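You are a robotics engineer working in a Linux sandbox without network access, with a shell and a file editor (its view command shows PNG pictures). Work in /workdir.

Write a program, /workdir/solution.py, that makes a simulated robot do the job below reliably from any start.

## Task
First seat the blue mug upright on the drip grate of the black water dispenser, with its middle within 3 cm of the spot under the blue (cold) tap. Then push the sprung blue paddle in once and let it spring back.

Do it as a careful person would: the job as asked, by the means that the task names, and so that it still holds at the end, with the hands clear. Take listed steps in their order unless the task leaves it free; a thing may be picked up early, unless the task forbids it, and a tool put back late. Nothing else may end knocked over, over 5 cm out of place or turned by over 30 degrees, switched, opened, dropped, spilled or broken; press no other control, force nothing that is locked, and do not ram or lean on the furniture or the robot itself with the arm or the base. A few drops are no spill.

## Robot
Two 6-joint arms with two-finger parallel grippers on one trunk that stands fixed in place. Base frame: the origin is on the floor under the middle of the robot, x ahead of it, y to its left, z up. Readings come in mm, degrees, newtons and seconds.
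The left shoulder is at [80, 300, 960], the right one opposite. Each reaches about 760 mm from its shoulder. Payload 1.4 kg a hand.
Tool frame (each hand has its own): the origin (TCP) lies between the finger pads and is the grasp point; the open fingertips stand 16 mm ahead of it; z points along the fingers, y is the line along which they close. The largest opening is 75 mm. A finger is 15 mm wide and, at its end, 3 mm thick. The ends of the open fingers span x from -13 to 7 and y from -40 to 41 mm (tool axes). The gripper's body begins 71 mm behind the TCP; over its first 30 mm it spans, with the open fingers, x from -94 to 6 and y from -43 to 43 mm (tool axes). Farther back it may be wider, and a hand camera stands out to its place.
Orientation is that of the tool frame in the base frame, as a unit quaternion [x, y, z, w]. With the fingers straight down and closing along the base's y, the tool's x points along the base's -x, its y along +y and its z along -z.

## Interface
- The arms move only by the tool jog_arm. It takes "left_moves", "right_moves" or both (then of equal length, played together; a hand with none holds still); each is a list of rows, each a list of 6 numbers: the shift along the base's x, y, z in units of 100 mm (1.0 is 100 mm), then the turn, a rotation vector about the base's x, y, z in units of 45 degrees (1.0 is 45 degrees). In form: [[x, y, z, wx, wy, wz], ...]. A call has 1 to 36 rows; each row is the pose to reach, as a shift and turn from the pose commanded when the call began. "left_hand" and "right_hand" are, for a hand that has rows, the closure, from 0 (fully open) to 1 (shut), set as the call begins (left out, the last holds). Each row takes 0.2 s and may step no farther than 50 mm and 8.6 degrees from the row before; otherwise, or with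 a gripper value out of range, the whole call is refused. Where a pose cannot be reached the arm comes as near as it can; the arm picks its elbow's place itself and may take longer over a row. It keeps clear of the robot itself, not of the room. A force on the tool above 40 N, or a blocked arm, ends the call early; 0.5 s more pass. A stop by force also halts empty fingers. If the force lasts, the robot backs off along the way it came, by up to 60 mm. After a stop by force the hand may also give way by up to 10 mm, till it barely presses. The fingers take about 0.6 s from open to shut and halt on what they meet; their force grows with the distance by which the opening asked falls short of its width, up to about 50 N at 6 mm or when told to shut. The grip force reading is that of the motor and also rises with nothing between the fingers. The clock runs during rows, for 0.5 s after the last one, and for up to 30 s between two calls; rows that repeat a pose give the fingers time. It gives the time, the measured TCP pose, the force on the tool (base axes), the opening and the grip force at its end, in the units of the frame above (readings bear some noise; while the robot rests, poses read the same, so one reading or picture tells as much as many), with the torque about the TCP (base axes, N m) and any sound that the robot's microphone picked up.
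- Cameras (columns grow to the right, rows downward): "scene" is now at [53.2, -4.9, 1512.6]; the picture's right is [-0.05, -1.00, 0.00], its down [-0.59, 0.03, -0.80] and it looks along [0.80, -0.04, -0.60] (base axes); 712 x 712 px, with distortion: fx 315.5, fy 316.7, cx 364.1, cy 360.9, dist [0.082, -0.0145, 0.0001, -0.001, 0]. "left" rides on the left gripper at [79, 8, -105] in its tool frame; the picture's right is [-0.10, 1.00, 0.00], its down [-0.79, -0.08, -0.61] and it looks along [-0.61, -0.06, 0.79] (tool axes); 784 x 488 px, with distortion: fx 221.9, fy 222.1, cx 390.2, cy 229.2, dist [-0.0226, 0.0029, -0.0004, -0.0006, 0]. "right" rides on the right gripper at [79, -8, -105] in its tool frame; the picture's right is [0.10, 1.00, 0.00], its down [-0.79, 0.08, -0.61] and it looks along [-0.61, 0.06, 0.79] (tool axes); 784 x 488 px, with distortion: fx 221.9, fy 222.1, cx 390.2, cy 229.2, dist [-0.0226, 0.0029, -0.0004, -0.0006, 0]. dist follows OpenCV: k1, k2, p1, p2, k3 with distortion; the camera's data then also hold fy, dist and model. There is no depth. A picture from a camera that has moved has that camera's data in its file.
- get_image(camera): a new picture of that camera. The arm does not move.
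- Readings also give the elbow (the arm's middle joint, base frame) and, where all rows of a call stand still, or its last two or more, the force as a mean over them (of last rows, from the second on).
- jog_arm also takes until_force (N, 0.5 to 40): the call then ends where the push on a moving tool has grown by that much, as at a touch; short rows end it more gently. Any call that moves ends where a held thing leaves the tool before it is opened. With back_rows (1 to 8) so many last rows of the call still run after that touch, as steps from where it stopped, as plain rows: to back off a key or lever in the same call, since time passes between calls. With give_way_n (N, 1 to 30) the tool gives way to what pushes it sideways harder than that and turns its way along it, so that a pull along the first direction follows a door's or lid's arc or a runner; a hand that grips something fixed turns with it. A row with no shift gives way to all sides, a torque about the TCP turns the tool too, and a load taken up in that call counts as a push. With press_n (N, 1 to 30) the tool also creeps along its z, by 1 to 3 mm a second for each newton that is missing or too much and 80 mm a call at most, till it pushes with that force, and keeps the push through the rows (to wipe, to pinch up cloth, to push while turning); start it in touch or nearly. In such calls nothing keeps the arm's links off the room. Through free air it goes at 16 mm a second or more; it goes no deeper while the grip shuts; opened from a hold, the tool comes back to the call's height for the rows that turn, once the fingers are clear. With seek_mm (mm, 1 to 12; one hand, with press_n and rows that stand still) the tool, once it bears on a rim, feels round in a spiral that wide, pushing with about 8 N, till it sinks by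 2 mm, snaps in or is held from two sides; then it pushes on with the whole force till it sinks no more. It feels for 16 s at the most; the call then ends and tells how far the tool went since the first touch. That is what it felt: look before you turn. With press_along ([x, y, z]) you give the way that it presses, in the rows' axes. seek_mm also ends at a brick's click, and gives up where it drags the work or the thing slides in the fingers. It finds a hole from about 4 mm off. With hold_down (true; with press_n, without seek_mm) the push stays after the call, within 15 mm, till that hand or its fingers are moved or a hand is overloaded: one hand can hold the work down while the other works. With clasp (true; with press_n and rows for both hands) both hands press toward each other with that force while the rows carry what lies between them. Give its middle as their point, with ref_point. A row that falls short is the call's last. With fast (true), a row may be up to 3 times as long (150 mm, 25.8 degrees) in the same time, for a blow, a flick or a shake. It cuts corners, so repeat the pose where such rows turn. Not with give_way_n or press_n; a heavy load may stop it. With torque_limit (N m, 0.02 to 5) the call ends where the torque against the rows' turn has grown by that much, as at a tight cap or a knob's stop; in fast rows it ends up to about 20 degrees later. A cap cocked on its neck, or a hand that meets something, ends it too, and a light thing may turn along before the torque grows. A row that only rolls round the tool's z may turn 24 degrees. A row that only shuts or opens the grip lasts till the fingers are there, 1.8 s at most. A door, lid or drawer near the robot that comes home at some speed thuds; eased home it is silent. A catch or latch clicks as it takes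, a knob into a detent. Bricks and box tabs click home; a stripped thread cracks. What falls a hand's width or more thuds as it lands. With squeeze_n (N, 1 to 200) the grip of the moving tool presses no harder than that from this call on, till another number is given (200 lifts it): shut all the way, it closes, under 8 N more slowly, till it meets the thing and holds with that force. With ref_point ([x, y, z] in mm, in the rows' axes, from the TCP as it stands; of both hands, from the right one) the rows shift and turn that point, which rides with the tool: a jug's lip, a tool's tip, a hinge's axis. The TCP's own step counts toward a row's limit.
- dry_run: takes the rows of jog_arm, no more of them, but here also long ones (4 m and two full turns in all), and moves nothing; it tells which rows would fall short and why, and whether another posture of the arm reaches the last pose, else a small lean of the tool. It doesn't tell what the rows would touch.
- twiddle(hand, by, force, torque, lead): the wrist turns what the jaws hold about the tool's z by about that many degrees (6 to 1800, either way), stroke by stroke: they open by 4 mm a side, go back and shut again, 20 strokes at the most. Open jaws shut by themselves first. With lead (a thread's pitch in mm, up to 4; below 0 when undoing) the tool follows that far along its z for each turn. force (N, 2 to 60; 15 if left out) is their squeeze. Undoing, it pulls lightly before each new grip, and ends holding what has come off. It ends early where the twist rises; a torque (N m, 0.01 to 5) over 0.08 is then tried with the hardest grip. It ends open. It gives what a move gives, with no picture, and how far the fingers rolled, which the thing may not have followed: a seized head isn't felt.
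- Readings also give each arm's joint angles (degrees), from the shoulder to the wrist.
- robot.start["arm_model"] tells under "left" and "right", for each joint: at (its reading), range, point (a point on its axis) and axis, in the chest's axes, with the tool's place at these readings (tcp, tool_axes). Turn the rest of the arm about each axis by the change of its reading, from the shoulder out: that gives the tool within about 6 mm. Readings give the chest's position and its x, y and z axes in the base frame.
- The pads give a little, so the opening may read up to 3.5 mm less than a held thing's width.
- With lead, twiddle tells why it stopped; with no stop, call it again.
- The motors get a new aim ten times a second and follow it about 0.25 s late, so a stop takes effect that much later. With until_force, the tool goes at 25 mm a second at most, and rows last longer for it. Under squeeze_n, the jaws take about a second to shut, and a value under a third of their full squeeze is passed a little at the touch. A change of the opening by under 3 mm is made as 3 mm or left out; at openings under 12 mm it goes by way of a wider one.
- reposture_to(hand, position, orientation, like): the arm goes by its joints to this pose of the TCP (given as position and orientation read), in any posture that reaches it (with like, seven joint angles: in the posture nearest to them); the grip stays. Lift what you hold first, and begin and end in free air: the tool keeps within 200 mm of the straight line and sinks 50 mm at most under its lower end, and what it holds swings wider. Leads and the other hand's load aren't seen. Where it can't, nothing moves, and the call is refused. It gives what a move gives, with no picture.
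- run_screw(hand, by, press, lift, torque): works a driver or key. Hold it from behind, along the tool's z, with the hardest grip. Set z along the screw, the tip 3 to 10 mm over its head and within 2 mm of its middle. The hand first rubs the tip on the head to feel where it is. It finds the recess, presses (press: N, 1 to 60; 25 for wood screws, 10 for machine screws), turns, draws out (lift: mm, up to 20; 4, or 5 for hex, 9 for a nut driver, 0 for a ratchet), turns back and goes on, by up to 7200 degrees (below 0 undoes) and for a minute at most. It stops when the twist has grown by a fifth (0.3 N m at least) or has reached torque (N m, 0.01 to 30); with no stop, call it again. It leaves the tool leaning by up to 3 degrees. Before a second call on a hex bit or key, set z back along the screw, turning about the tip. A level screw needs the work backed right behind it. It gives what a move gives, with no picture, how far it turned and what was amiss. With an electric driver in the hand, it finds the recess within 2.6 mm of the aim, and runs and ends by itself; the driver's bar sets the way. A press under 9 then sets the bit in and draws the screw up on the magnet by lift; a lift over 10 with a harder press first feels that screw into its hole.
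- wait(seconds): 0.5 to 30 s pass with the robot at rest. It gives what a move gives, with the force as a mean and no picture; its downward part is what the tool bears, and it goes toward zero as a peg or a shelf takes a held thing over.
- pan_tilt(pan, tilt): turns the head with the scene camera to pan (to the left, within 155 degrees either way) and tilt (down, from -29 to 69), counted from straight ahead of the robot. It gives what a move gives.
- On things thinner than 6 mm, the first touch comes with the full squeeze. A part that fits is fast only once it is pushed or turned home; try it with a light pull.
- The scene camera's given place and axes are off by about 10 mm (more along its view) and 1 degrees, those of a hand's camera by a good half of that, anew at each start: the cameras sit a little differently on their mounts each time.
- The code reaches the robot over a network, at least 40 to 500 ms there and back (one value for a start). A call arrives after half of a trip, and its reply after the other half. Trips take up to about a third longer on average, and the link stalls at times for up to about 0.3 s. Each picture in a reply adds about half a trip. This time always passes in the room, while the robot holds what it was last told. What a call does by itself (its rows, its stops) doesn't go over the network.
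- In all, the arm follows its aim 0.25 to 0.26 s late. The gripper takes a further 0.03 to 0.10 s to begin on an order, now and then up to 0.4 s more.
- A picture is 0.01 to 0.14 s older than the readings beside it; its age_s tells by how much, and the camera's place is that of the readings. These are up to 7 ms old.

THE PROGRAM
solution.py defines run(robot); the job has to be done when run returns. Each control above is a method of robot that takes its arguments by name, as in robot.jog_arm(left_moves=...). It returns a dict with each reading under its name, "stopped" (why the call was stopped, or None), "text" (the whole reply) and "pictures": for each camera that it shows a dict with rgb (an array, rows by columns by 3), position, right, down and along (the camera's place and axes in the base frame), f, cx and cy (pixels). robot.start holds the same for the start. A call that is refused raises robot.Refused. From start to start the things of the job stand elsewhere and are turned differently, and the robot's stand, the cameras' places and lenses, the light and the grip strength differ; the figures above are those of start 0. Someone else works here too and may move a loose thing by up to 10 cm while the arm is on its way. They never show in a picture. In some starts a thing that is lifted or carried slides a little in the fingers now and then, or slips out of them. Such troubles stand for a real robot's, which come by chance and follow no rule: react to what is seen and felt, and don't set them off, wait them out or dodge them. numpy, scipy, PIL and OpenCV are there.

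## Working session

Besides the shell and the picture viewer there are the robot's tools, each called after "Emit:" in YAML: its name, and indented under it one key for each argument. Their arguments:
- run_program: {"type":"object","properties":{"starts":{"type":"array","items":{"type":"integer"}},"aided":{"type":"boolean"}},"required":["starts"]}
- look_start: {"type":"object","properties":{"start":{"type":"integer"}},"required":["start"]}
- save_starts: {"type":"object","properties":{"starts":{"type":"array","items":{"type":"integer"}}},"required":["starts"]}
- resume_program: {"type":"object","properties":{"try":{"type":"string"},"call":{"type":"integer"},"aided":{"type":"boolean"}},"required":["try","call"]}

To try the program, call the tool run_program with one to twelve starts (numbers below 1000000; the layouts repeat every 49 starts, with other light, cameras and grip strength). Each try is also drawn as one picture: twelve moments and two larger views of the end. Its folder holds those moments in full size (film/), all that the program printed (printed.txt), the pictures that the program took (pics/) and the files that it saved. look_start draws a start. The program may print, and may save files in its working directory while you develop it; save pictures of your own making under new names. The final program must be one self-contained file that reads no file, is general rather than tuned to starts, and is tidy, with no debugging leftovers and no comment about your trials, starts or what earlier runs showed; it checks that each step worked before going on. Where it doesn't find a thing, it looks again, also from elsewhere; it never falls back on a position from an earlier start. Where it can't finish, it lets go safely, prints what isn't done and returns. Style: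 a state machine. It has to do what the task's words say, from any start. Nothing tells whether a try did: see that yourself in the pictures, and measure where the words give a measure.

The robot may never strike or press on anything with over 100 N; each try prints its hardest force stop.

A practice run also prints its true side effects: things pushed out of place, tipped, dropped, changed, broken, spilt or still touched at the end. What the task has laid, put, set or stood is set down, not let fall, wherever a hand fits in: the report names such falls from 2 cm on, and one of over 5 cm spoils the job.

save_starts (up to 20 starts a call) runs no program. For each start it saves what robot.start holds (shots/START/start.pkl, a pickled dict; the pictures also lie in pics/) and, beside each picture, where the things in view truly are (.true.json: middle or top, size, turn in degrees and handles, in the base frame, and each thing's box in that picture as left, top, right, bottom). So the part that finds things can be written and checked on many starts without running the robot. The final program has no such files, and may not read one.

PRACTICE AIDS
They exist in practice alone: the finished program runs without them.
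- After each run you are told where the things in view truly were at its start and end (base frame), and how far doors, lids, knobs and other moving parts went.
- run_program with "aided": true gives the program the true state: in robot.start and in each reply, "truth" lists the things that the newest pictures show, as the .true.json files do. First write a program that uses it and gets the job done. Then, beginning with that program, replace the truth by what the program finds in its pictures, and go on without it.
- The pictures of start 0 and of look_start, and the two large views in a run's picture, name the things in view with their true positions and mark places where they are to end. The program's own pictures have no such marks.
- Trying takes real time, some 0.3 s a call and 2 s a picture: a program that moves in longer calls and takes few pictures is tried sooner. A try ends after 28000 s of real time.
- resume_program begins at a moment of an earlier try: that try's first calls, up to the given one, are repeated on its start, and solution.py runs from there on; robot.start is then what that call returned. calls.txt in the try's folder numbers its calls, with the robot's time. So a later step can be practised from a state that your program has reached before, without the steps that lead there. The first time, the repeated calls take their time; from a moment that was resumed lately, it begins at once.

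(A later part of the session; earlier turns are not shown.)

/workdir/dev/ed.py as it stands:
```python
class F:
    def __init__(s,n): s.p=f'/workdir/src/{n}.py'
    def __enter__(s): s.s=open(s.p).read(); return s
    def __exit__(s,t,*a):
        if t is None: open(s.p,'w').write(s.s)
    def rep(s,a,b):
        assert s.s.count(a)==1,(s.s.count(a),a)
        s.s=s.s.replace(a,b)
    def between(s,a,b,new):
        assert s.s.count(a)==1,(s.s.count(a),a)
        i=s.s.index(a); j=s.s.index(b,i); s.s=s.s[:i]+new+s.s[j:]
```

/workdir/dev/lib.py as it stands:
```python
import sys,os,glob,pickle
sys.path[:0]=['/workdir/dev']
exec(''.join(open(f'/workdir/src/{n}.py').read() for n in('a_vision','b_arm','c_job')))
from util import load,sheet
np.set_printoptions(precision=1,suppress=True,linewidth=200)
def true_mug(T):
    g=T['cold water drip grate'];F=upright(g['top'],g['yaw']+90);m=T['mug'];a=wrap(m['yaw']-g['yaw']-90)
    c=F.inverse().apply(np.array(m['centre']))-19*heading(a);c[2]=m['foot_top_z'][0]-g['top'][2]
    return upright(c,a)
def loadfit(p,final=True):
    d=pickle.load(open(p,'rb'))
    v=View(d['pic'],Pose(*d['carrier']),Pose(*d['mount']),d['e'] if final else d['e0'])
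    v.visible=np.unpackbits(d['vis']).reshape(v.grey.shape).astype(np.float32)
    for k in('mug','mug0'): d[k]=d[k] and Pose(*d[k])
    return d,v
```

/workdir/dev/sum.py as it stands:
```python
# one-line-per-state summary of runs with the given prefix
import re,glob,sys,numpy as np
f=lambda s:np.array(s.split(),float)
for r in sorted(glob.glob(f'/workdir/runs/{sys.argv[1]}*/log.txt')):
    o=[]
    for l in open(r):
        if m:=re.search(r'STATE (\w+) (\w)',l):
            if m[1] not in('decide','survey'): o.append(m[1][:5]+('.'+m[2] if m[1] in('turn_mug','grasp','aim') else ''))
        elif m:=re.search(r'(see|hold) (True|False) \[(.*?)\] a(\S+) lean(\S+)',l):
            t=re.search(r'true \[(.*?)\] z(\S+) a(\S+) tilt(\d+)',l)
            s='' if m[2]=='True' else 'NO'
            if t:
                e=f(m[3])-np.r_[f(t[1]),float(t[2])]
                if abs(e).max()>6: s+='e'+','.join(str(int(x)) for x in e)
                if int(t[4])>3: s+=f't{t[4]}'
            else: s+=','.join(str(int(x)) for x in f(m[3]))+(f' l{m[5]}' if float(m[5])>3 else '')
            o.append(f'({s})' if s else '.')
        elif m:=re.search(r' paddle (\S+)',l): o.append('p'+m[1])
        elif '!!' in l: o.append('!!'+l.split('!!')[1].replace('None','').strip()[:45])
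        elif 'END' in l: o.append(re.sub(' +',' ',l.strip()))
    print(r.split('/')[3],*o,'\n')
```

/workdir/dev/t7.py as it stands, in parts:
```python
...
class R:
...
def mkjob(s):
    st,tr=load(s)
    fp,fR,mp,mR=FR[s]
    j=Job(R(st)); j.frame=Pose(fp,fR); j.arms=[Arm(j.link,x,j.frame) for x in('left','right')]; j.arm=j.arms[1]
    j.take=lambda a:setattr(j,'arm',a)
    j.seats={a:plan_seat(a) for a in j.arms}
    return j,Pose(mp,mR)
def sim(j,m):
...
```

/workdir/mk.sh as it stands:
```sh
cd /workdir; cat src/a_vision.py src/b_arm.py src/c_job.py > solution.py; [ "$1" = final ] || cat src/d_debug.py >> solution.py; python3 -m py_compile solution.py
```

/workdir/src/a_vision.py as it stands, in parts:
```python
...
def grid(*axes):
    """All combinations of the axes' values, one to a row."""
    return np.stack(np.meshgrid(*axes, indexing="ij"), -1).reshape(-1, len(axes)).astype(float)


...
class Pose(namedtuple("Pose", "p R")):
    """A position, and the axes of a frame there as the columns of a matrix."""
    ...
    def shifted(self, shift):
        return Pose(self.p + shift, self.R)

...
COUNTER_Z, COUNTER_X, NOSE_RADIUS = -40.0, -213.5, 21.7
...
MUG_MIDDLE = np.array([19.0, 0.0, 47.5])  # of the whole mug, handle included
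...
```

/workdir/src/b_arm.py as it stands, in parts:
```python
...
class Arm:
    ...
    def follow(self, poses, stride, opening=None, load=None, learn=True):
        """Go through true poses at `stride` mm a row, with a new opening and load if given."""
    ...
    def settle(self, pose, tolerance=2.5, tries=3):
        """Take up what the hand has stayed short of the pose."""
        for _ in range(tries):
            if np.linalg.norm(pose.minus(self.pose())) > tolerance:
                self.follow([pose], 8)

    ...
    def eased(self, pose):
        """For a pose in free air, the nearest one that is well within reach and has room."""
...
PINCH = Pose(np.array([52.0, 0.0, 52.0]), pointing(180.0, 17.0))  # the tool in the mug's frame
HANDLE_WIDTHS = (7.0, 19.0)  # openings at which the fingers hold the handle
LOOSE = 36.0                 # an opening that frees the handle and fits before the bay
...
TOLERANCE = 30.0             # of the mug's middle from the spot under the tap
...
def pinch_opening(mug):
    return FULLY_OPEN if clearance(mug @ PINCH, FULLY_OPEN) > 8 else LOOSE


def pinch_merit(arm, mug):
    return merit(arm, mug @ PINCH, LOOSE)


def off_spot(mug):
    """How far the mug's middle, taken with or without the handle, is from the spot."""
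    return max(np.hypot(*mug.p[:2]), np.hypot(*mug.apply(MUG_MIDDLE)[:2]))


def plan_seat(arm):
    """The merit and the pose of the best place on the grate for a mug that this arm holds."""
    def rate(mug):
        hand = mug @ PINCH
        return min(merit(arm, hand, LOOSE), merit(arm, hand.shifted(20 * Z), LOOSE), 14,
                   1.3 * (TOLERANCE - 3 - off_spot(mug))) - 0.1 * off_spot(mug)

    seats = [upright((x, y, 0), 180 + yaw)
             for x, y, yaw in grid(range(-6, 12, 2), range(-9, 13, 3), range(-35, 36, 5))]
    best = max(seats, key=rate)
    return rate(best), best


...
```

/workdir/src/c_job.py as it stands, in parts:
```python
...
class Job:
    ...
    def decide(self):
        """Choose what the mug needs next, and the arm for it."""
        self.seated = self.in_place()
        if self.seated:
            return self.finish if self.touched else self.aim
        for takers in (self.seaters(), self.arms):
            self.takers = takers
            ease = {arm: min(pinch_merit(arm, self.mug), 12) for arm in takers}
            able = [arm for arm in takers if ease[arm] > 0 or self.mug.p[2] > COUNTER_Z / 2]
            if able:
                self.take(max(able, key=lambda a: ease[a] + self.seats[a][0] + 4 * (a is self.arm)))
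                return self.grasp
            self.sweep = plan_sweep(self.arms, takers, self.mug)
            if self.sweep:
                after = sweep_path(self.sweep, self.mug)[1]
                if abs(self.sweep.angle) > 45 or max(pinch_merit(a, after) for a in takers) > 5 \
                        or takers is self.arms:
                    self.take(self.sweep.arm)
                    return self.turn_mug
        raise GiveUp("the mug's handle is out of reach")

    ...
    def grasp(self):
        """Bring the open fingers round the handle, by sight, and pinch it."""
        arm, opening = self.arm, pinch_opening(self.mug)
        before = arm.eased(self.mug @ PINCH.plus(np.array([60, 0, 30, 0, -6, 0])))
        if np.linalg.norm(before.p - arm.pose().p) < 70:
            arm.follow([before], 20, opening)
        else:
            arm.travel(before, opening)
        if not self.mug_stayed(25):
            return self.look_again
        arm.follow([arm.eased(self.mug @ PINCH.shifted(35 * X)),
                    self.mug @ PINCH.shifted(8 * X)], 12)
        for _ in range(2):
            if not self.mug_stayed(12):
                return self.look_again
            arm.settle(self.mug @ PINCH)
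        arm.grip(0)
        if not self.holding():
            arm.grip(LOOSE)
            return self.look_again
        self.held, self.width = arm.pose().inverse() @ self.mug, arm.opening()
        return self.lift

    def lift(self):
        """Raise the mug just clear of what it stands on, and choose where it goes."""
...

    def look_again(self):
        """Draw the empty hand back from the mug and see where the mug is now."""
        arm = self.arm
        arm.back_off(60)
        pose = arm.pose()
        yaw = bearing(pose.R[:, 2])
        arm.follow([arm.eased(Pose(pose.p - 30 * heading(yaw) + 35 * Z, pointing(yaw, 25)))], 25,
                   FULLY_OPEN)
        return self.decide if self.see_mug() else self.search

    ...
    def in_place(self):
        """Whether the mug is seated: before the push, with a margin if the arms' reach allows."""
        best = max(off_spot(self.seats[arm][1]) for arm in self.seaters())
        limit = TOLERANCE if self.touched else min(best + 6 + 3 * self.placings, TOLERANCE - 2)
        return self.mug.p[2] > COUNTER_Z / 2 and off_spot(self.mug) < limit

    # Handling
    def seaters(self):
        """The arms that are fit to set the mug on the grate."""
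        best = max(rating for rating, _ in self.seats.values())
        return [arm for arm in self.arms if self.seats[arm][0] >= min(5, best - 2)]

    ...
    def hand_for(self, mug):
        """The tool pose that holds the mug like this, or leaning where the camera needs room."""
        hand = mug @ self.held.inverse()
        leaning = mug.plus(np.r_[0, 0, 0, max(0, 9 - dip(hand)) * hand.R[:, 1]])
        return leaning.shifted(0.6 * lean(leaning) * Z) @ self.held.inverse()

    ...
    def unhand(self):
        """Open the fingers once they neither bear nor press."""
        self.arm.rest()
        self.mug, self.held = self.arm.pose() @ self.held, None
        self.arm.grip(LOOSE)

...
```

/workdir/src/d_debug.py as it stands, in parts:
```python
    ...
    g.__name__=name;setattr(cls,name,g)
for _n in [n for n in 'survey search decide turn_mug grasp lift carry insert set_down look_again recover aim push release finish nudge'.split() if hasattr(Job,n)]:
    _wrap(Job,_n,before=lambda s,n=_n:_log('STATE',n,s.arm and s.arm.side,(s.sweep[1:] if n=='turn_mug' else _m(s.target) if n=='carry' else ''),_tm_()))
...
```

```bash
cd /workdir && python3 dev/sum.py 029; grep -v "fit \|see \|STATE\|hold\|paddle" runs/029_start150/log.txt | sed 's/ F .*//; s/  */ /g' | cut -c1-170 | awk -F'[][]' '$2>36' | head -50
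```

```text
029_start150 searc turn_.r . . . grasp.r . . . lift . carry . !!['right hand out of reach, approached as far  recov (e-14,3,9) !!['right hand out of reach, approached as far  recov (e-12,2,9) look_ . aim.r p0.0 p0.0 push p-0.5 p3.5 p6.6 !!['heard: thud'] p8.8 relea p-0.3 searc finis [79.5] END [8.5 3.1 0. ] a-165 lean0.0 | true [7.3 2.1] z0 a-165 tilt0 pad-0.0 cpu 8 

[36.5] mv r 3 [-190.6 111.8 13.2] y-9 p16 reach26 clr43 cmd [ 0.9 -0.6 0.4]
[38.3] mv r 6 [-193. 112.6 27.5] y-9 p17 reach21 clr58 cmd [ 6.7 0.1 25.6]
[38.3] miss [ 2.4 -0.8 -0.3 0.3 -0.5 -0.3]
[39.6] mv r 1 [-188.3 114. 35.8] y-9 p17 reach14 clr66 cmd [ 7.1 -1.2 19.5]
[39.6] miss [ 1.2 -1.5 -6.3 -0.5 0.5 0.2]
[40.3] mv r 1 [-186. 111.4 36. ] y-9 p17 reach15 clr66 cmd [ 4.8 -0.9 33.3]
[40.3] miss [-1.1 1. -6.5 -0.2 0.5 0. ]
[41.1] mv r 1 [-186. 114.7 30.3] y-8 p18 reach14 clr60 cmd [ 3.4 0.3 15.7]
[41.1] miss [-1.1 -2.3 -0.8 -0.2 0. -0.3]
[42.4] mv r 3 [-181.9 54.1 14.5] y2 p19 reach80 clr44 cmd [ 8. 3.3 46.9]
[42.4] miss [ 0.7 1.6 15.4 1.6 -1.4 0.4]
[43.1] mv r 1 [-180.3 57. 30.7] y3 p18 reach78 clr61 cmd [ 6.4 1.5 46.6]
[43.1] miss [-0.9 -1.2 -0.8 0.1 -0.3 -0.1]
[44.5] mv r 3 [-173.8 -4.8 36.1] y14 p17 reach125 clr66 cmd [ 6. 4.8 42.9]
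[44.5] miss [-2.6 1.5 -6.6 -0.5 0.5 0.7]
[45.3] mv r 1 [-178.5 -3.5 25.5] y15 p18 reach127 clr55 cmd [ 9.3 7.1 26.9]
[45.3] miss [ 2.1 0.2 4. 0. -0.4 -0.3]
[46.1] mv r 1 [-177.7 -4.8 26.3] y14 p18 reach126 clr56 cmd [11.4 7. 33.8]
[46.1] miss [ 1.3 1.6 3.2 0.4 -0.4 0.1]
[47.5] mv r 3 [-154.1 -1.5 74.2] y14 p17 reach98 clr74 cmd [ 9.5 4.5 31.6]
[47.5] miss [-1.1 -2.4 -2.6 -0.2 0.8 0. ]
[48.7] mv r 3 [-101.3 -2.3 72.1] y14 p17 reach59 clr49 cmd [ 9.7 3.6 34.8]
[48.7] miss [ 0.2 -0.4 0.8 -0.2 0.3 -0.1]
[50.1] !! None ['right hand out of reach, approached as far as the arm can: row 3 (row 3: the arm is stretched; short by 3.0 mm and 0.0 degrees)']
[51.2] !! None ['right hand out of reach, approached as far as the arm can: row 1 (row 1: the arm is stretched; short by 5.0 mm and 0.0 degrees)']
[52.3] mv r 1 [-48.5 -6. 69.8] y14 p18 reach16 clr18 cmd [11.4 1.5 35.2]
[53.7] mv r 4 [-49.4 -5.7 57. ] y15 p18 reach22 clr19 cmd [ 4.1 -2.4 7.9]
[53.7] miss [ 4.5 -1.2 -2.5 0.2 0.2 -0.4]
[54.6] mv r 1 [-49.7 -4.9 55.1] y15 p18 reach24 clr18 cmd [ 0.3 -0.8 1.9]
[56.0] mv r 3 [-50.6 -5.6 51.5] y15 p18 reach24 clr19 cmd [ 1.2 -0.1 5.5]
[57.6] mv r 4 [-109.6 -22.6 53.3] y15 p18 reach80 clr34 cmd [-0.4 0.9 7.3]
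[57.6] miss [ 1. 1.8 -1.8 0.2 0.3 0. ]
[58.6] mv r 2 [-139. -30.4 89.6] y15 p25 reach66 clr61 cmd [-1. 1.4 12.1]
[58.6] miss [ 0.5 -0. -1.3 -0.4 0.4 -0.2]
[61.4] mv r 9 [-150.7 2.9 180.2] y5 p-7 reach97 clr71 cmd [ 3.5 -2.5 0. ]
[61.4] miss [ 0.5 -4.3 4.6 0.1 -0.8 0.1]
[63.7] mv r 7 [-85.9 -1.9 187.1] y5 p-8 reach50 clr9 cmd [ 3.7 -0.2 -4.9]
[63.7] miss [ 0.7 0.5 -2.4 0.3 0.1 0.4]
[64.6] mv r 1 [-86.1 -1.2 185.1] y5 p-8 reach51 clr9 cmd [ 4.1 -0.6 -9.5]
[64.6] miss [ 0.9 -0.2 -0.4 0.3 -0.2 0. ]
[66.9] mv r 1 [-66.4 -1. 181.5] y4 p-6 reach33 clr-11 cmd [ 7.3 -0.9 -5.5]
[68.8] mv r 1 [-61.7 -1.1 182.2] y4 p-7 reach29 clr-15 cmd [11.3 -1.1 -6.5]
[70.3] !! None ['heard: thud']
[70.3] mv r 1 [-58.9 -1.7 183.3] y3 p-6 reach25 clr-18 cmd [13.9 -0.7 -8.5]
[71.6] mv r 1 [-63.1 -1.1 182.3] y1 p-5 reach24 clr-14 cmd [ 6.2 0.1 -0.5]
[73.3] mv r 5 [-86.3 -1.3 183.8] y5 p-8 reach53 clr9 cmd [-3.2 -0.7 10.4]
[73.3] miss [-0.9 -0.2 0.9 -0.1 -0.3 -0.2]
[75.2] mv r 5 [-150.2 -4.9 185.2] y5 p-8 reach100 clr73 cmd [-2.5 0.3 8.7]
[75.2] miss [-0. 3.5 -0.5 -0.1 -0.1 0.2]
[79.5] mv r 18 [-399.5 -450.1 112.8] y-32 p40 reach95 clr209 cmd [ 2.3 -1.5 1.9]
```

```bash
cd /workdir && sh mk.sh && python3 dev/t7.py > /tmp/t7.txt; grep -c . /tmp/t7.txt; grep "GIVEUP\|HANDOVER\| e-\| m[0-9] " /tmp/t7.txt | cut -c1-230; echo; head -20 dev/t8.py
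```

```text
49

from t7 import *
def one(s):
    j,m=mkjob(s); rng=np.random.default_rng(s); out=[]
    n=0
    while n<5:
        d=rng.uniform(50,100)*heading(rng.uniform(0,360)); p=m.p+d
        if not -186<p[0]<(-95 if p[1]>-75 else -122) or p[1]>230: continue
        n+=1; a=bearing(m.R[:,0])+rng.uniform(-25,25)
        o=sim(j,upright(p,a))
        if len(o)!=2 or 'GIVE' in o[-1] or 'HAND' in o[-1] or ' e-' in o[0]: out.append(f"{s} {p[:2].round()} a{a:.0f} "+' | '.join(o))
    return out
with Pool() as p:
    for l in sum(p.map(one,range(49)),[]): print(l.replace('np.float64',''))
```

```bash
cd /workdir && grep -h "locate" runs/02[23]*/log.txt | sed 's/.*locate //' | sort | awk '{printf "%s ; ", $0} NR%2==0{print ""}' | tr -s ' '; cat > dev/t9.py <<'EOF'
from t7 import *
def one(s):
    j,m=mkjob(s); rng=np.random.default_rng(s); out=[]
    for n in range(4):
        for a in j.arms:
            a.error=rng.normal(0,1,6)*[8,8,10,1.5,1.5,2.2]+[-5,0,20,0,-2,0]; j.seats[a]=plan_seat(a)
        o=sim(j,m); off=max(off_spot(j.seats[a][1]) for a in j.seaters()); mer=max(r for r,_ in j.seats.values())
        if len(o)!=2 or 'GIVE' in o[-1] or 'HAND' in o[-1] or ' e-' in o[0] or mer<0: out.append(f"{s} off{off:.0f} merit{mer:.0f} "+' | '.join(o))
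    return out
with Pool() as p:
    for l in sum(p.map(one,range(49)),[]): print(l.replace('np.float64',''))
EOF
python3 dev/t9.py | cut -c1-200
```

```text
left [ 0.2 -8.2 7.8 -1.5 -2.4 2. ] True ; left [ 11.4 0.6 -18.9 -3.3 2.1 2.7] True ; 
left [ 6.8 -1.5 -1.5 3.4 -0.5 -2.1] True ; left [-1.4 14.6 21.8 5.1 -2.9 -1.1] True ; 
left [-10.2 14.8 12.3 0.3 2.6 -0.8] True ; left [-11.1 1.3 -6.5 -2. 4.6 0.1] True ; 
left [-14.4 6.5 30.4 1.1 -1.2 -1.3] True ; left [-4.4 1.5 6.8 -2. -2.7 0.2] True ; 
right [ 6.8 -4.1 -12.7 -0.6 0.7 -0. ] True ; right [ 1.5 0.2 4.5 0.6 0.8 -2.1] True ; 
right [ 12.8 -0.8 -14.8 -1.5 2.2 -0.9] True ; right [ 16.2 -4. -14.9 -1.6 0.2 2.6] True ; 
right [ 16.6 3. -11.3 -6.3 2.2 2.3] True ; right [ 2.6 -8.9 6.7 -3.2 -5.1 2.7] True ; 
right [ 2.9 -3.9 -0.7 -0.4 -0.4 -1.5] True ; right [ 5.1 16.9 32.4 -1.6 -4.3 2.7] True ; 
right [ 7.3 5. 4.4 -3.6 -3.2 2.9] True ; right [-11.2 -4.9 -4.3 -5.7 2.2 -0.6] True ; 
right [-12.1 5.9 20.2 -1.8 -0.3 1.4] True ; right [-13.1 10.5 22.6 -2.1 -1.6 0.9] True ; 
right [-2.6 2.7 7.2 -1.8 2.8 -2.2] True ; right [-38. 2.6 22.1 0.9 -3.5 1.7] True ; 
right [-4.1 10.8 5.7 -0.9 -0. 1. ] True ; right [-6. 5.9 -5.1 -5.7 -1.9 2.1] True ; 
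right [-7.7 -9.7 -4.2 -3. 1.5 0.5] True ; right [-9.7 2.2 44. 0.8 -4.9 0.3] True ; 
right [12.2 -8.1 -9.8 -3.3 1. -0.4] True ; right [12.7 -8.2 -4.7 -1.9 -1.2 1.6] True ; 
right [13.9 8.3 0.8 0.1 -2.1 0.4] True ; 2 off29 merit-11 sw r -91 (0.25, 56, (35, 5), 30) e14 | grasp l m38 [-141. -159.] a0
2 off28 merit-5 sw r -91 (0.25, 56, (50, 5), 30) e14 | grasp l m38 [-141. -159.] a0
6 off27 merit-3 sw r -89 (0.45, 56, (35, 20), 30) e14 | grasp l m38 [-133.    4.] a0
6 off27 merit-3 sw r -89 (0.25, 56, (35, 20), 30) e14 | grasp l m38 [-152.  -14.] a0
6 off27 merit-3 sw r -89 (0.25, 56, (35, 20), 30) e14 | grasp l m38 [-152.  -14.] a0
6 off27 merit-3 sw r -89 (0.45, 56, (35, 5), 30) e14 | grasp l m38 [-133.    4.] a0
25 off28 merit-8 sw r -106 (0.25, 56, (65, 5), 14) e15 | grasp l m38 [-149. -245.] a-15
25 off29 merit-18 sw r -106 (0.25, 56, (65, 5), 14) e15 | grasp l m37 [-149. -245.] a-15
32 off26 merit-1 sw r -90 (0.45, 56, (35, 20), 30) e14 | grasp l m36 [-138.  -98.] a0
32 off28 merit-5 sw r -90 (0.45, 56, (35, 20), 30) e14 | grasp l m38 [-138.  -98.] a0
41 off27 merit-3 sw r -76 (0.12, 56, (90, 5), 22) e18 | grasp r m38 [-137.  209.] a15
43 off26 merit-2 sw r -91 (0.25, 56, (35, 20), 30) e14 | grasp r m38 [-138. -176.] a0
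43 off29 merit-5 sw r -91 (0.25, 56, (35, 20), 30) e14 | grasp r m38 [-138. -176.] a0
43 off27 merit-3 sw r -91 (0.25, 56, (35, 20), 30) e14 | grasp r m38 [-138. -176.] a0
```

```bash
cd /workdir/dev && cat > /tmp/e3.py <<'EOF'
from ed import F
with F('b_arm') as f:
    f.rep('''HANDLE_WIDTHS = (7.0''','''TIP_PINCH = PINCH.shifted(22 * X)  # reaches farther, but is fit only to slide the mug
HANDLE_WIDTHS = (7.0''')
    f.rep('''1.3 * (TOLERANCE - 3 - off_spot(mug)))''','''0.5 * (TOLERANCE + 6 - off_spot(mug)))''')
    f.rep('grid(range(-6, 12, 2), range(-9','grid(range(-16, 12, 2), range(-9')
with F('c_job') as f:
    f.rep('''        """Bring the open fingers round the handle, by sight, and pinch it."""
        arm, opening = self.arm, pinch_opening(self.mug)
''','''        """Bring the open fingers round the handle, by sight, and pinch it."""
        arm, opening = self.arm, pinch_opening(self.mug)
        nearly_seated = off_spot(self.mug) < TOLERANCE + 15
        pinch = TIP_PINCH if nearly_seated else PINCH
''')
    f.rep('''        arm.follow([arm.eased(self.mug @ PINCH.shifted(35 * X)),
                    self.mug @ PINCH.shifted(8 * X)], 12)
''','''        arm.follow([arm.eased(self.mug @ pinch.shifted(35 * X)),
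                    self.mug @ pinch.shifted(8 * X)], 12)
''')
    f.rep('arm.settle(self.mug @ PINCH)','arm.settle(self.mug @ pinch)')
    f.rep('''        return self.lift

''','''        return self.slide if nearly_seated else self.lift

''')
    f.rep('''    def look_again(self):''','''    def slide(self):
        """Slide the mug the last bit along the grate, let go, and look where it stands."""
        self.target = Pose(-MUG_MIDDLE[0] / 2 * self.mug.R[:, 0], self.mug.R)
        self.arm.follow([self.hand_for(self.target)], 2.5, learn=False)
        self.unhand()
        self.placings += 1
        return self.look_again

    def look_again(self):''')
    f.rep('''        """Whether the mug is seated: before the push, with a margin if the arms' reach allows."""
        best = max(off_spot(self.seats[arm][1]) for arm in self.seaters())
        limit = TOLERANCE if self.touched else min(best + 6 + 3 * self.placings, TOLERANCE - 2)
        return self.mug.p[2] > COUNTER_Z / 2 and off_spot(self.mug) < limit
''','''        """Whether the mug is seated; before the push, with a margin that shrinks with each try."""
        margin = 0 if self.touched else max(3, 10 - 2 * self.placings)
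        return off_spot(self.mug) < TOLERANCE - margin
''')
    f.rep('min(pinch_merit(arm, self.mug), 12)','min(pinch_merit(arm, self.mug), 16)')
EOF
PYTHONPATH=. python3 /tmp/e3.py; cd ..; sed -i 's/finish nudge/finish slide/' src/d_debug.py; sh mk.sh; python3 dev/t7.py > /tmp/t7.txt; grep "GIVEUP\|HANDOVER\| e-\| m[0-9] " /tmp/t7.txt | cut -c1-230; grep "^2 \|^6 \|^25 \|^32 \|^41 \|^43 \|^3 \|^8 " /tmp/t7.txt
```

```text
2 [-140. -207.] a-89 seats [3, -80] sw r -91 (0.25, 56, (35, 5), 30) e14 | grasp l m38 [-141. -159.] a0 1.4s
3 [-134.   67.] a-90 seats [9, 9] sw r -75 (0.12, 56, (35, 20), 30) e14 | grasp r m38 [-149.   96.] a15 1.6s
6 [-152.  -62.] a-91 seats [1, -9] sw r -89 (0.25, 56, (35, 20), 30) e14 | grasp l m38 [-152.  -14.] a0 1.3s
8 [-138. -367.] a-89 seats [12, 12] sw r -91 (0.25, 56, (35, 20), 30) e14 | grasp r m38 [-138. -319.] a0 1.6s
25 [-156. -299.] a-89 seats [0, -138] sw r -106 (0.25, 56, (65, 5), 14) e15 | grasp l m38 [-149. -245.] a-15 1.4s
32 [-157. -165.] a-90 seats [1, -4] sw r -90 (0.45, 56, (35, 20), 30) e14 | grasp l m38 [-138.  -98.] a0 1.4s
41 [-126.  159.] a-89 seats [-8, 5] sw r -76 (0.12, 56, (78, 5), 30) e15 | grasp r m38 [-138.  199.] a15 1.4s
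43 [-138. -223.] a-89 seats [4, 3] sw r -91 (0.25, 56, (35, 20), 30) e14 | grasp r m38 [-138. -176.] a0 1.5s
```

Emit:
run_program:
  starts: [150,139,130,172,149,153]
  aided: true

```text
start 150: the program ran to its end; ended at 88 s after 64 calls; force stops 1, the hardest at 40 N; side effects: none; picture: runs/030_start150/film.png
truly, at the start (base frame, mm): mug middle [595.0, 60.0, 978.0], turned -89.0 degrees; cold water drip grate top [731.0, 14.0, 971.0], turned -89.0 degrees; cold water paddle middle [677.0, 13.0, 1194.0], turned to -0.0 degrees (shut 0.0, open 9.0); cup lid middle [707.0, 348.0, 942.0], turned 99.0 degrees; cup lid middle [707.0, 348.0, 950.0], turned 23.0 degrees; cup lid middle [707.0, 348.0, 959.0], turned 135.0 degrees; cup lid middle [707.0, 348.0, 968.0], turned 82.0 degrees; cup lid middle [707.0, 348.0, 977.0], turned 168.0 degrees; cup lid middle [707.0, 348.0, 986.0], turned -159.0 degrees; cup lid middle [707.0, 348.0, 995.0], turned -58.0 degrees; cup lid middle [707.0, 348.0, 1004.0], turned -158.0 degrees; cup lid middle [707.0, 348.0, 1013.0], turned -132.0 degrees; cup lid middle [707.0, 348.0, 1022.0], turned 129.0 degrees; cup lid middle [707.0, 348.0, 1031.0], turned -129.0 degrees; cup lid middle [707.0, 348.0, 1039.0], turned 100.0 degrees; cup lid middle [707.0, 348.0, 1048.0], turned 172.0 degrees
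truly, at the end (base frame, mm): mug middle [717.0, 20.0, 1018.0], turned 176.0 degrees; cold water drip grate top [731.0, 14.0, 971.0], turned -89.0 degrees; cold water paddle middle [677.0, 13.0, 1194.0], turned to -0.0 degrees (shut 0.0, open 9.0); cup lid middle [707.0, 348.0, 1075.0], turned -171.0 degrees; cup lid middle [707.0, 348.0, 1066.0], turned -168.0 degrees; cup lid middle [707.0, 348.0, 1084.0], turned -24.0 degrees; cup lid middle [707.0, 348.0, 1057.0], turned 59.0 degrees; cup lid middle [707.0, 348.0, 1048.0], turned 172.0 degrees; cup lid middle [707.0, 348.0, 1039.0], turned 100.0 degrees; cup lid middle [707.0, 348.0, 1031.0], turned -129.0 degrees; cup lid middle [707.0, 348.0, 1022.0], turned 129.0 degrees; cup lid middle [707.0, 348.0, 1013.0], turned -132.0 degrees; cup lid middle [707.0, 348.0, 1004.0], turned -158.0 degrees; cup lid middle [707.0, 348.0, 995.0], turned -58.0 degrees; cup lid middle [707.0, 348.0, 986.0], turned -159.0 degrees; cup lid middle [707.0, 348.0, 977.0], turned 168.0 degrees
truly, parts that move: cold water paddle turns from 0 (shut) to 9 (open) degrees: -0 at the start, -0 to 9 on the way, -0 at the end; coffee drawer slides from 0 (shut) to 360 (open) mm: 0 at the start, 0 to 0 on the way, 0 at the end; hot water paddle turns from 0 (shut) to 9 (open) degrees: -0 at the start, -0 to -0 on the way, -0 at the end; hot water safety key slides from 0 (shut) to 3 (open) mm: -0 at the start, -0 to -0 on the way, -0 at the end; carafe regular key slides from 0 (shut) to 3 (open) mm: -0 at the start, -0 to -0 on the way, -0 at the end; large regular key slides from 0 (shut) to 3 (open) mm: -0 at the start, -0 to -0 on the way, -0 at the end; cup drawer slides from 0 (shut) to 360 (open) mm: 0 at the start, 0 to 0 on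 the way, 0 at the end; small regular key slides from 0 (shut) to 3 (open) mm: -0 at the start, -0 to -0 on the way, -0 at the end
Done: the mug stands under the cold tap, and the paddle was pushed once.

start 139: the program ran to its end; ended at 30 s after 13 calls; force stops 0; side effects: none; picture: runs/030_start139/film.png
truly, at the start (base frame, mm): mug middle [645.0, 76.0, 970.0], turned -83.0 degrees; cold water drip grate top [787.0, -49.0, 963.0], turned -83.0 degrees; cold water paddle middle [733.0, -56.0, 1186.0], turned to -0.0 degrees (shut 0.0, open 9.0); cup lid middle [730.0, 280.0, 934.0], turned 104.0 degrees; cup lid middle [730.0, 280.0, 943.0], turned 29.0 degrees; cup lid middle [730.0, 280.0, 952.0], turned 141.0 degrees; cup lid middle [730.0, 280.0, 960.0], turned 87.0 degrees; cup lid middle [730.0, 280.0, 969.0], turned 173.0 degrees; cup lid middle [730.0, 280.0, 978.0], turned -153.0 degrees; cup lid middle [730.0, 280.0, 987.0], turned -53.0 degrees; cup lid middle [730.0, 280.0, 996.0], turned -152.0 degrees; cup lid middle [730.0, 280.0, 1005.0], turned -127.0 degrees; cup lid middle [730.0, 280.0, 1014.0], turned 134.0 degrees; cup lid middle [730.0, 280.0, 1023.0], turned -123.0 degrees; cup lid middle [730.0, 280.0, 1032.0], turned 106.0 degrees; cup lid middle [730.0, 280.0, 1041.0], turned 177.0 degrees
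truly, at the end (base frame, mm): mug middle [646.0, 176.0, 970.0], turned -78.0 degrees; cold water drip grate top [787.0, -49.0, 963.0], turned -83.0 degrees; cold water paddle middle [733.0, -56.0, 1186.0], turned to -0.0 degrees (shut 0.0, open 9.0)
truly, parts that move: cold water paddle turns from 0 (shut) to 9 (open) degrees: -0 at the start, -0 to -0 on the way, -0 at the end; coffee drawer slides from 0 (shut) to 360 (open) mm: 0 at the start, 0 to 0 on the way, 0 at the end; hot water paddle turns from 0 (shut) to 9 (open) degrees: -0 at the start, -0 to -0 on the way, -0 at the end; hot water safety key slides from 0 (shut) to 3 (open) mm: -0 at the start, -0 to -0 on the way, -0 at the end; carafe regular key slides from 0 (shut) to 3 (open) mm: -0 at the start, -0 to -0 on the way, -0 at the end; large regular key slides from 0 (shut) to 3 (open) mm: -0 at the start, -0 to -0 on the way, -0 at the end; cup drawer slides from 0 (shut) to 360 (open) mm: 0 at the start, 0 to 0 on the way, 0 at the end
Not done: seating the mug and pushing the paddle (the mug's handle is out of reach).

start 130: the program ran to its end; ended at 123 s after 69 calls; force stops 0; side effects: none; picture: runs/030_start130/film.png
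truly, at the start (base frame, mm): mug middle [603.0, -169.0, 982.0], turned -93.0 degrees; cold water drip grate top [770.0, 6.0, 974.0], turned -93.0 degrees; cold water paddle middle [716.0, 8.0, 1198.0], turned to -0.0 degrees (shut 0.0, open 9.0); cup lid middle [768.0, 340.0, 945.0], turned 95.0 degrees; coffee drawer middle [758.0, -265.0, 769.0], slid to 0.0 (shut 0.0, open 360.0); cup lid middle [768.0, 340.0, 954.0], turned 19.0 degrees; cup lid middle [768.0, 340.0, 963.0], turned 131.0 degrees; cup lid middle [768.0, 340.0, 972.0], turned 78.0 degrees; cup lid middle [768.0, 340.0, 981.0], turned 164.0 degrees; cup lid middle [768.0, 340.0, 990.0], turned -163.0 degrees; cup lid middle [768.0, 340.0, 999.0], turned -62.0 degrees; cup lid middle [768.0, 340.0, 1008.0], turned -162.0 degrees; cup lid middle [768.0, 340.0, 1017.0], turned -136.0 degrees; cup lid middle [768.0, 340.0, 1026.0], turned 125.0 degrees; cup lid middle [768.0, 340.0, 1034.0], turned -133.0 degrees; cup lid middle [768.0, 340.0, 1043.0], turned 96.0 degrees
truly, at the end (base frame, mm): mug middle [748.0, 7.0, 1022.0], turned -158.0 degrees; cold water drip grate top [770.0, 6.0, 974.0], turned -93.0 degrees; cold water paddle middle [716.0, 8.0, 1198.0], turned to -0.0 degrees (shut 0.0, open 9.0)
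truly, parts that move: cold water paddle turns from 0 (shut) to 9 (open) degrees: -0 at the start, -0 to 8.8 on the way, -0 at the end; coffee drawer slides from 0 (shut) to 360 (open) mm: 0 at the start, 0 to 0 on the way, 0 at the end; hot water paddle turns from 0 (shut) to 9 (open) degrees: -0 at the start, -0 to -0 on the way, -0 at the end; hot water safety key slides from 0 (shut) to 3 (open) mm: -0 at the start, -0 to -0 on the way, -0 at the end; carafe regular key slides from 0 (shut) to 3 (open) mm: -0 at the start, -0 to -0 on the way, -0 at the end; large regular key slides from 0 (shut) to 3 (open) mm: -0 at the start, -0 to -0 on the way, -0 at the end; small regular key slides from 0 (shut) to 3 (open) mm: -0 at the start, -0 to -0 on the way, -0 at the end; coffee stop key slides from 0 (shut) to 3 (open) mm: -0 at the start, -0 to -0 on the way, -0 at the end
Done: the mug stands under the cold tap, and the paddle was pushed once.

start 172: the program ran to its end; ended at 159 s after 104 calls; force stops 0; side effects: none; picture: runs/030_start172/film.png
truly, at the start (base frame, mm): mug middle [687.0, -97.0, 982.0], turned -85.0 degrees; cold water drip grate top [818.0, 231.0, 975.0], turned -85.0 degrees; cold water paddle middle [764.0, 227.0, 1198.0], turned to -0.0 degrees (shut 0.0, open 9.0); cup drawer middle [805.0, 403.0, 769.0], slid to 0.0 (shut 0.0, open 360.0)
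truly, at the end (base frame, mm): mug middle [805.0, 230.0, 1022.0], turned 173.0 degrees; cold water drip grate top [818.0, 231.0, 975.0], turned -85.0 degrees; cold water paddle middle [764.0, 227.0, 1198.0], turned to -0.0 degrees (shut 0.0, open 9.0)
truly, parts that move: cold water paddle turns from 0 (shut) to 9 (open) degrees: -0 at the start, -0 to 8.7 on the way, -0 at the end; cup drawer slides from 0 (shut) to 360 (open) mm: 0 at the start, 0 to 0 on the way, 0 at the end; hot water paddle turns from 0 (shut) to 9 (open) degrees: -0 at the start, -0 to -0 on the way, -0 at the end; hot water safety key slides from 0 (shut) to 3 (open) mm: -0 at the start, -0 to -0 on the way, -0 at the end; carafe regular key slides from 0 (shut) to 3 (open) mm: -0 at the start, -0 to -0 on the way, -0 at the end; large regular key slides from 0 (shut) to 3 (open) mm: -0 at the start, -0 to -0 on the way, -0 at the end; small regular key slides from 0 (shut) to 3 (open) mm: -0 at the start, -0 to -0 on the way, -0 at the end; coffee stop key slides from 0 (shut) to 3 (open) mm: -0 at the start, -0 to -0 on the way, -0 at the end
Done: the mug stands under the cold tap, and the paddle was pushed once.

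start 149: the program ran to its end; ended at 127 s after 92 calls; force stops 0; side effects: none; picture: runs/030_start149/film.png
truly, at the start (base frame, mm): mug middle [660.0, -58.0, 976.0], turned -94.0 degrees; cold water drip grate top [817.0, 156.0, 969.0], turned -94.0 degrees; cold water paddle middle [763.0, 160.0, 1192.0], turned to -0.0 degrees (shut 0.0, open 9.0); stirrer pot middle [760.0, -430.0, 996.0], turned -114.0 degrees; stirrer middle [756.0, -445.0, 998.0], turned 113.0 degrees; stirrer middle [760.0, -461.0, 1002.0], turned 94.0 degrees; stirrer middle [785.0, -448.0, 1002.0], turned 145.0 degrees
truly, at the end (base frame, mm): mug middle [803.0, 157.0, 1016.0], turned 165.0 degrees; cold water drip grate top [817.0, 156.0, 969.0], turned -94.0 degrees; cold water paddle middle [763.0, 160.0, 1192.0], turned to -0.0 degrees (shut 0.0, open 9.0)
truly, parts that move: cold water paddle turns from 0 (shut) to 9 (open) degrees: -0 at the start, -0 to 9 on the way, -0 at the end; hot water paddle turns from 0 (shut) to 9 (open) degrees: -0 at the start, -0 to -0 on the way, -0 at the end; hot water safety key slides from 0 (shut) to 3 (open) mm: -0 at the start, -0 to -0 on the way, -0 at the end; carafe regular key slides from 0 (shut) to 3 (open) mm: -0 at the start, -0 to -0 on the way, -0 at the end; large regular key slides from 0 (shut) to 3 (open) mm: -0 at the start, -0 to -0 on the way, -0 at the end; small regular key slides from 0 (shut) to 3 (open) mm: -0 at the start, -0 to -0 on the way, -0 at the end; coffee stop key slides from 0 (shut) to 3 (open) mm: -0 at the start, -0 to -0 on the way, -0 at the end; coffee drawer slides from 0 (shut) to 360 (open) mm: 0 at the start, 0 to 0 on the way, 0 at the end
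Done: the mug stands under the cold tap, and the paddle was pushed once.

start 153: the program ran to its end; ended at 102 s after 76 calls; force stops 0; side effects: none; picture: runs/030_start153/film.png
truly, at the start (base frame, mm): mug middle [630.0, -44.0, 975.0], turned -88.0 degrees; cold water drip grate top [781.0, 42.0, 967.0], turned -88.0 degrees; cold water paddle middle [727.0, 40.0, 1191.0], turned to -0.0 degrees (shut 0.0, open 9.0); cup lid middle [750.0, 375.0, 938.0], turned 100.0 degrees; cup lid middle [750.0, 375.0, 947.0], turned 24.0 degrees; cup lid middle [750.0, 375.0, 956.0], turned 136.0 degrees; cup lid middle [750.0, 375.0, 965.0], turned 83.0 degrees; cup lid middle [750.0, 375.0, 974.0], turned 169.0 degrees; cup lid middle [750.0, 375.0, 983.0], turned -158.0 degrees; cup lid middle [750.0, 375.0, 992.0], turned -57.0 degrees; cup lid middle [750.0, 375.0, 1001.0], turned -157.0 degrees; cup lid middle [750.0, 375.0, 1010.0], turned -131.0 degrees; cup lid middle [750.0, 375.0, 1018.0], turned 130.0 degrees; cup lid middle [750.0, 375.0, 1027.0], turned -128.0 degrees; cup lid middle [750.0, 375.0, 1036.0], turned 101.0 degrees; cup lid middle [750.0, 375.0, 1045.0], turned 173.0 degrees
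truly, at the end (base frame, mm): mug middle [773.0, 51.0, 1015.0], turned 167.0 degrees; cold water drip grate top [781.0, 42.0, 967.0], turned -88.0 degrees; cold water paddle middle [727.0, 40.0, 1191.0], turned to -0.0 degrees (shut 0.0, open 9.0); cup lid middle [750.0, 375.0, 1081.0], turned -23.0 degrees; cup lid middle [750.0, 375.0, 1072.0], turned -170.0 degrees; cup lid middle [750.0, 375.0, 1063.0], turned -167.0 degrees; cup lid middle [750.0, 375.0, 1054.0], turned 60.0 degrees; cup lid middle [750.0, 375.0, 1045.0], turned 173.0 degrees; cup lid middle [750.0, 375.0, 1036.0], turned 101.0 degrees; cup lid middle [750.0, 375.0, 1027.0], turned -128.0 degrees; cup lid middle [750.0, 375.0, 1018.0], turned 130.0 degrees; cup lid middle [750.0, 375.0, 1010.0], turned -131.0 degrees; cup lid middle [750.0, 375.0, 1001.0], turned -157.0 degrees
truly, parts that move: cold water paddle turns from 0 (shut) to 9 (open) degrees: -0 at the start, -0 to 9 on the way, -0 at the end; coffee drawer slides from 0 (shut) to 360 (open) mm: 0 at the start, 0 to 0 on the way, 0 at the end; hot water paddle turns from 0 (shut) to 9 (open) degrees: -0 at the start, -0 to -0 on the way, -0 at the end; hot water safety key slides from 0 (shut) to 3 (open) mm: -0 at the start, -0 to -0 on the way, -0 at the end; carafe regular key slides from 0 (shut) to 3 (open) mm: -0 at the start, -0 to -0 on the way, -0 at the end; large regular key slides from 0 (shut) to 3 (open) mm: -0 at the start, -0 to -0 on the way, -0 at the end; small regular key slides from 0 (shut) to 3 (open) mm: -0 at the start, -0 to -0 on the way, -0 at the end; coffee stop key slides from 0 (shut) to 3 (open) mm: -0 at the start, -0 to -0 on the way, -0 at the end
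Done: the mug stands under the cold tap, and the paddle was pushed once.
```

```bash
cd /workdir && python3 dev/sum.py 030; for r in runs/030*; do grep -B3 -A9 "STATE slide" $r/log.txt | grep -v "fit " | sed 's/  */ /g' | cut -c1-190; done | head -44
```

```text
030_start130 searc turn_.r . . . grasp.r . . . lift . carry . (e16,-1,15) set_d (t4) look_ . grasp.r (e7,3,0) (e8,3,0) (e6,3,0) slide look_ . aim.r p0.0 p0.0 push p-0.2 p4.3 p7.4 !!['heard: thud'] p8.9 relea p-0.1 searc finis [122.1] END [-1.7 7.3 0. ] a-154 lean0.0 | true [-4.8 7.9] z0 a-155 tilt0 pad-0.0 cpu 9 

030_start139 searc turn_.r . look_ . [29.4] END [-112.8 259.3 -40. ] a-49 lean0.0 | true [-114.2 259.4] z-40 a-85 tilt0 pad-0.0 cpu 4 

030_start149 searc turn_.r . look_ . turn_.r . . . turn_.l . . . grasp.l . . . lift . carry . . . (e-4,-2,9t5) set_d . look_ . grasp.l . . (e2,-6,0) slide look_ . aim.l p0.0 p0.0 push p-0.4 p5.9 !!['heard: thud'] p8.9 relea p-0.2 searc finis [127.1] END [ 6.8 -2.9 0. ] a168 lean0.0 | true [ 4.6 -3.6] z0 a169 tilt0 pad-0.0 cpu 13 

030_start150 searc turn_.r . . . grasp.l . . . lift . carry . . set_d . look_ . aim.l p0.0 p0.0 push p0.2 p0.5 p7.2 !!['heard: thud'] p8.4 !!stopped in row 4 (left hand): the force on th p2.0 relea p-0.3 searc finis [87.4] END [5.1 5.1 0. ] a176 lean0.0 | true [5. 4.6] z0 a175 tilt0 pad-0.0 cpu 8 

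030_start153 searc turn_.r . . . grasp.l . . . lift . carry . . . set_d . look_ . grasp.l . . . slide look_ . aim.l p0.0 p0.0 push p-0.5 p6.5 !!['heard: thud'] p8.7 relea p-0.7 searc finis [101.7] END [12.8 5.4 0. ] a165 lean0.0 | true [10.7 4.4] z0 a165 tilt0 pad-0.0 cpu 10 

030_start172 searc turn_.r . . . turn_.l . . . grasp.l . . . lift . carry (NOe-16,-6,17t17) recov (NOe-11,-6,16t17) look_ . grasp.l . . . lift . carry . . (e-7,-2,1) set_d (e-2,-1,6) look_ . grasp.l . . . slide look_ . aim.l p0.0 p0.0 push p-0.8 p5.4 !!['heard: thud'] p8.6 relea p-0.5 searc finis [158.4] END [ 7.3 -4. 0. ] a168 lean0.0 | true [ 5.5 -3.8] z0 a168 tilt0 pad-0.0 cpu 14 

[79.0] see True [-11.8 9.9 0. ] a-155 lean0.0 e [ 18.7 11.6 -17.7 -5.6 1.8 2.5] | true [-18.6 6.8] z0 a-156 tilt0 pad-0.0
[82.0] mv r 3 [-78.8 -19.9 53.2] y25 p15 reach43 clr25 cmd [ 2.3 0.1 -4.5] F [-7. -3.5 -0.6] w 13.9 
[82.0] STATE slide right | true [-18.6 6.8] z0 a-156 tilt0 pad-0.0
[84.8] mv r 9 [-60.8 -21.9 55.3] y25 p15 reach28 clr23 cmd [ 4.3 -4. -8.3] F [-10.1 -4.1 0. ] w 13.9 | true [-4.8 7.9] z0 a-155 tilt0 pad-0.0
[84.8] miss [ 2.4 -3.9 -2.1 0. -0. -0.4]
[86.2] mv r 1 [-61.9 -19.7 56.1] y26 p15 reach28 clr24 cmd [ 1.1 -2.2 -0.8] F [6.4 4.6 2.5] w 13.9 | true [-4.8 7.9] z0 a-155 tilt0 pad-0.0
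[88.0] mv r 3 [-61.5 -20.6 56. ] y25 p15 reach28 clr19 cmd [ 0.6 -1.3 -0.7] F [3.1 1.5 2.1] w 35.6 
[88.0] STATE look_again right | true [-4.8 7.9] z0 a-155 tilt0 pad-0.0
[89.8] mv r 4 [-118.4 -44. 52.5] y26 p16 reach84 clr28 cmd [ 0.1 -0.8 9.3] F [7.3 4.8 1.7] w 35.6 
[89.8] miss [ 2.8 -2.4 3.5 0.2 -0.4 -0.2]
[91.2] mv r 2 [-145.1 -56.8 88.7] y26 p25 reach59 clr58 cmd [-1.8 -0.8 10.5] F [ 1.9 1. -2.2] w 74.9 
[91.2] miss [-0.4 -0.2 -1.2 -0.1 0.5 0.1]
[98.6] mv l 1 [-82.3 12. 52.8] y-15 p17 reach22 clr28 cmd [ 1.1 -3.3 -6.4] F [-17.1 1.7 -3.4] w 74.9 
[98.6] miss [ 0.4 -0.5 -0.8 -0.1 0.3 0.2]
[100.2] mv l 3 [-81.8 10.8 53.5] y-15 p17 reach21 clr28 cmd [ 0.6 -2.1 -7.1] F [-1.4 1.1 0. ] w 13.9 
[100.2] STATE slide left | true [-12.5 -2.8] z0 a169 tilt0 pad-0.0
[102.7] mv l 9 [-64. 14.1 53.7] y-16 p17 reach4 clr23 cmd [ 2.7 3.3 -6.9] F [-7.4 0.1 0.2] w 13.9 | true [ 4.6 -3.6] z0 a169 tilt0 pad-0.0
[102.7] miss [ 1.9 2.2 -0.2 -0.1 -0.1 0.3]
[103.7] mv l 1 [-64.4 13.3 54. ] y-16 p17 reach5 clr23 cmd [ 0.4 0.8 -0.3] F [-0.5 0.8 -0.3] w 13.9 | true [ 4.6 -3.6] z0 a169 tilt0 pad-0.0
[105.1] mv l 3 [-64.5 13.4 54.2] y-16 p17 reach5 clr20 cmd [ 0.4 0.7 -0.5] F [ 2.8 -0.1 1.1] w 35.8 
[105.1] STATE look_again left | true [ 4.6 -3.6] z0 a169 tilt0 pad-0.0
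[106.5] mv l 4 [-121.2 28.4 56.8] y-16 p16 reach58 clr39 cmd [-2.1 2.2 3.4] F [13.1 -1.3 2.4] w 35.8 
[106.5] miss [-1.1 1.1 -2.6 0.2 0.3 0.2]
[107.6] mv l 2 [-150. 37.7 93.8] y-16 p25 reach35 clr86 cmd [-0.9 1.9 8.2] F [ 3.2 -0.8 -0.3] w 74.9 
[107.6] miss [-0. -1.1 -2. -0. 0.5 -0. ]
[73.9] mv l 1 [-76.1 29.8 54.5] y-13 p17 reach42 clr30 cmd [ 2.7 0.6 -8.7] F [-4. 1.7 0.9] w 36.0 
[73.9] miss [ 1. -1.4 -2.5 0.1 0.2 -0.3]
[75.3] mv l 3 [-76.3 29.9 54.1] y-13 p17 reach41 clr30 cmd [ 2.9 0.5 -8.3] F [-6.7 4.5 -0.2] w 13.8 
[75.3] STATE slide left | true [-3.2 11.5] z0 a164 tilt0 pad-0.0
[77.5] mv l 8 [-63.2 18.6 54.2] y-12 p17 reach25 clr23 cmd [-0.1 -4. -8.9] F [-8.6 5.5 -0.1] w 13.8 | true [10.7 4.4] z0 a165 tilt0 pad-0.0
[77.5] miss [-0.9 -2.8 -0.1 0.1 -0.1 -0.4]
[78.6] mv l 1 [-63.4 19.6 55.1] y-12 p17 reach25 clr23 cmd [ 0.2 -1. -0.9] F [-5.9 3. -0.1] w 13.8 | true [10.7 4.4] z0 a165 tilt0 pad-0.0
[80.0] mv l 3 [-63.4 19.6 55.1] y-12 p17 reach25 clr21 cmd [ 0.2 -1. -0.9] F [-5.2 2.2 -1.9] w 35.8 
[80.0] STATE look_again left | true [10.7 4.4] z0 a165 tilt0 pad-0.0
[81.6] mv l 5 [-119.9 34.2 58.3] y-12 p17 reach78 clr42 cmd [-2.3 -2.2 9.5] F [ 9.2 -4.8 1.5] w 35.8 
[81.6] miss [-2.2 -1.6 -3.2 0.2 0.2 0.1]
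[82.7] mv l 2 [-150.6 40.7 93.9] y-13 p25 reach58 clr89 cmd [-1.1 -2.4 10. ] F [-5. 2.7 -4.2] w 74.8 
[82.7] miss [ 1.5 -0. -0.6 0.1 -0. 0.3]
[127.0] mv l 1 [-75.7 15.4 52. ] y-14 p17 reach25 clr27 cmd [ 0.8 -1.5 -5.4] F [-8.2 1.6 -1.4] w 75.0 
[127.0] miss [-0.2 0.1 -0. 0.3 0.2 0.1]
[128.7] mv l 3 [-74.5 15.2 53.2] y-14 p17 reach23 clr28 cmd [-0.4 -1.3 -6.6] F [ 1.1 -0.6 1.3] w 13.8 
[128.7] STATE slide left | true [-6.3 -1.8] z0 a168 tilt0 pad-0.0
[130.7] mv l 6 [-62.1 16.4 53.5] y-15 p17 reach11 clr21 cmd [ 1.9 -0.4 -6.1] F [-12.4 1.9 -0.3] w 13.8 | true [ 5.5 -3.8] z0 a168 tilt0 pad-0.0
[130.7] miss [ 1. -0.9 -0.3 -0.2 -0.2 0.2]
```

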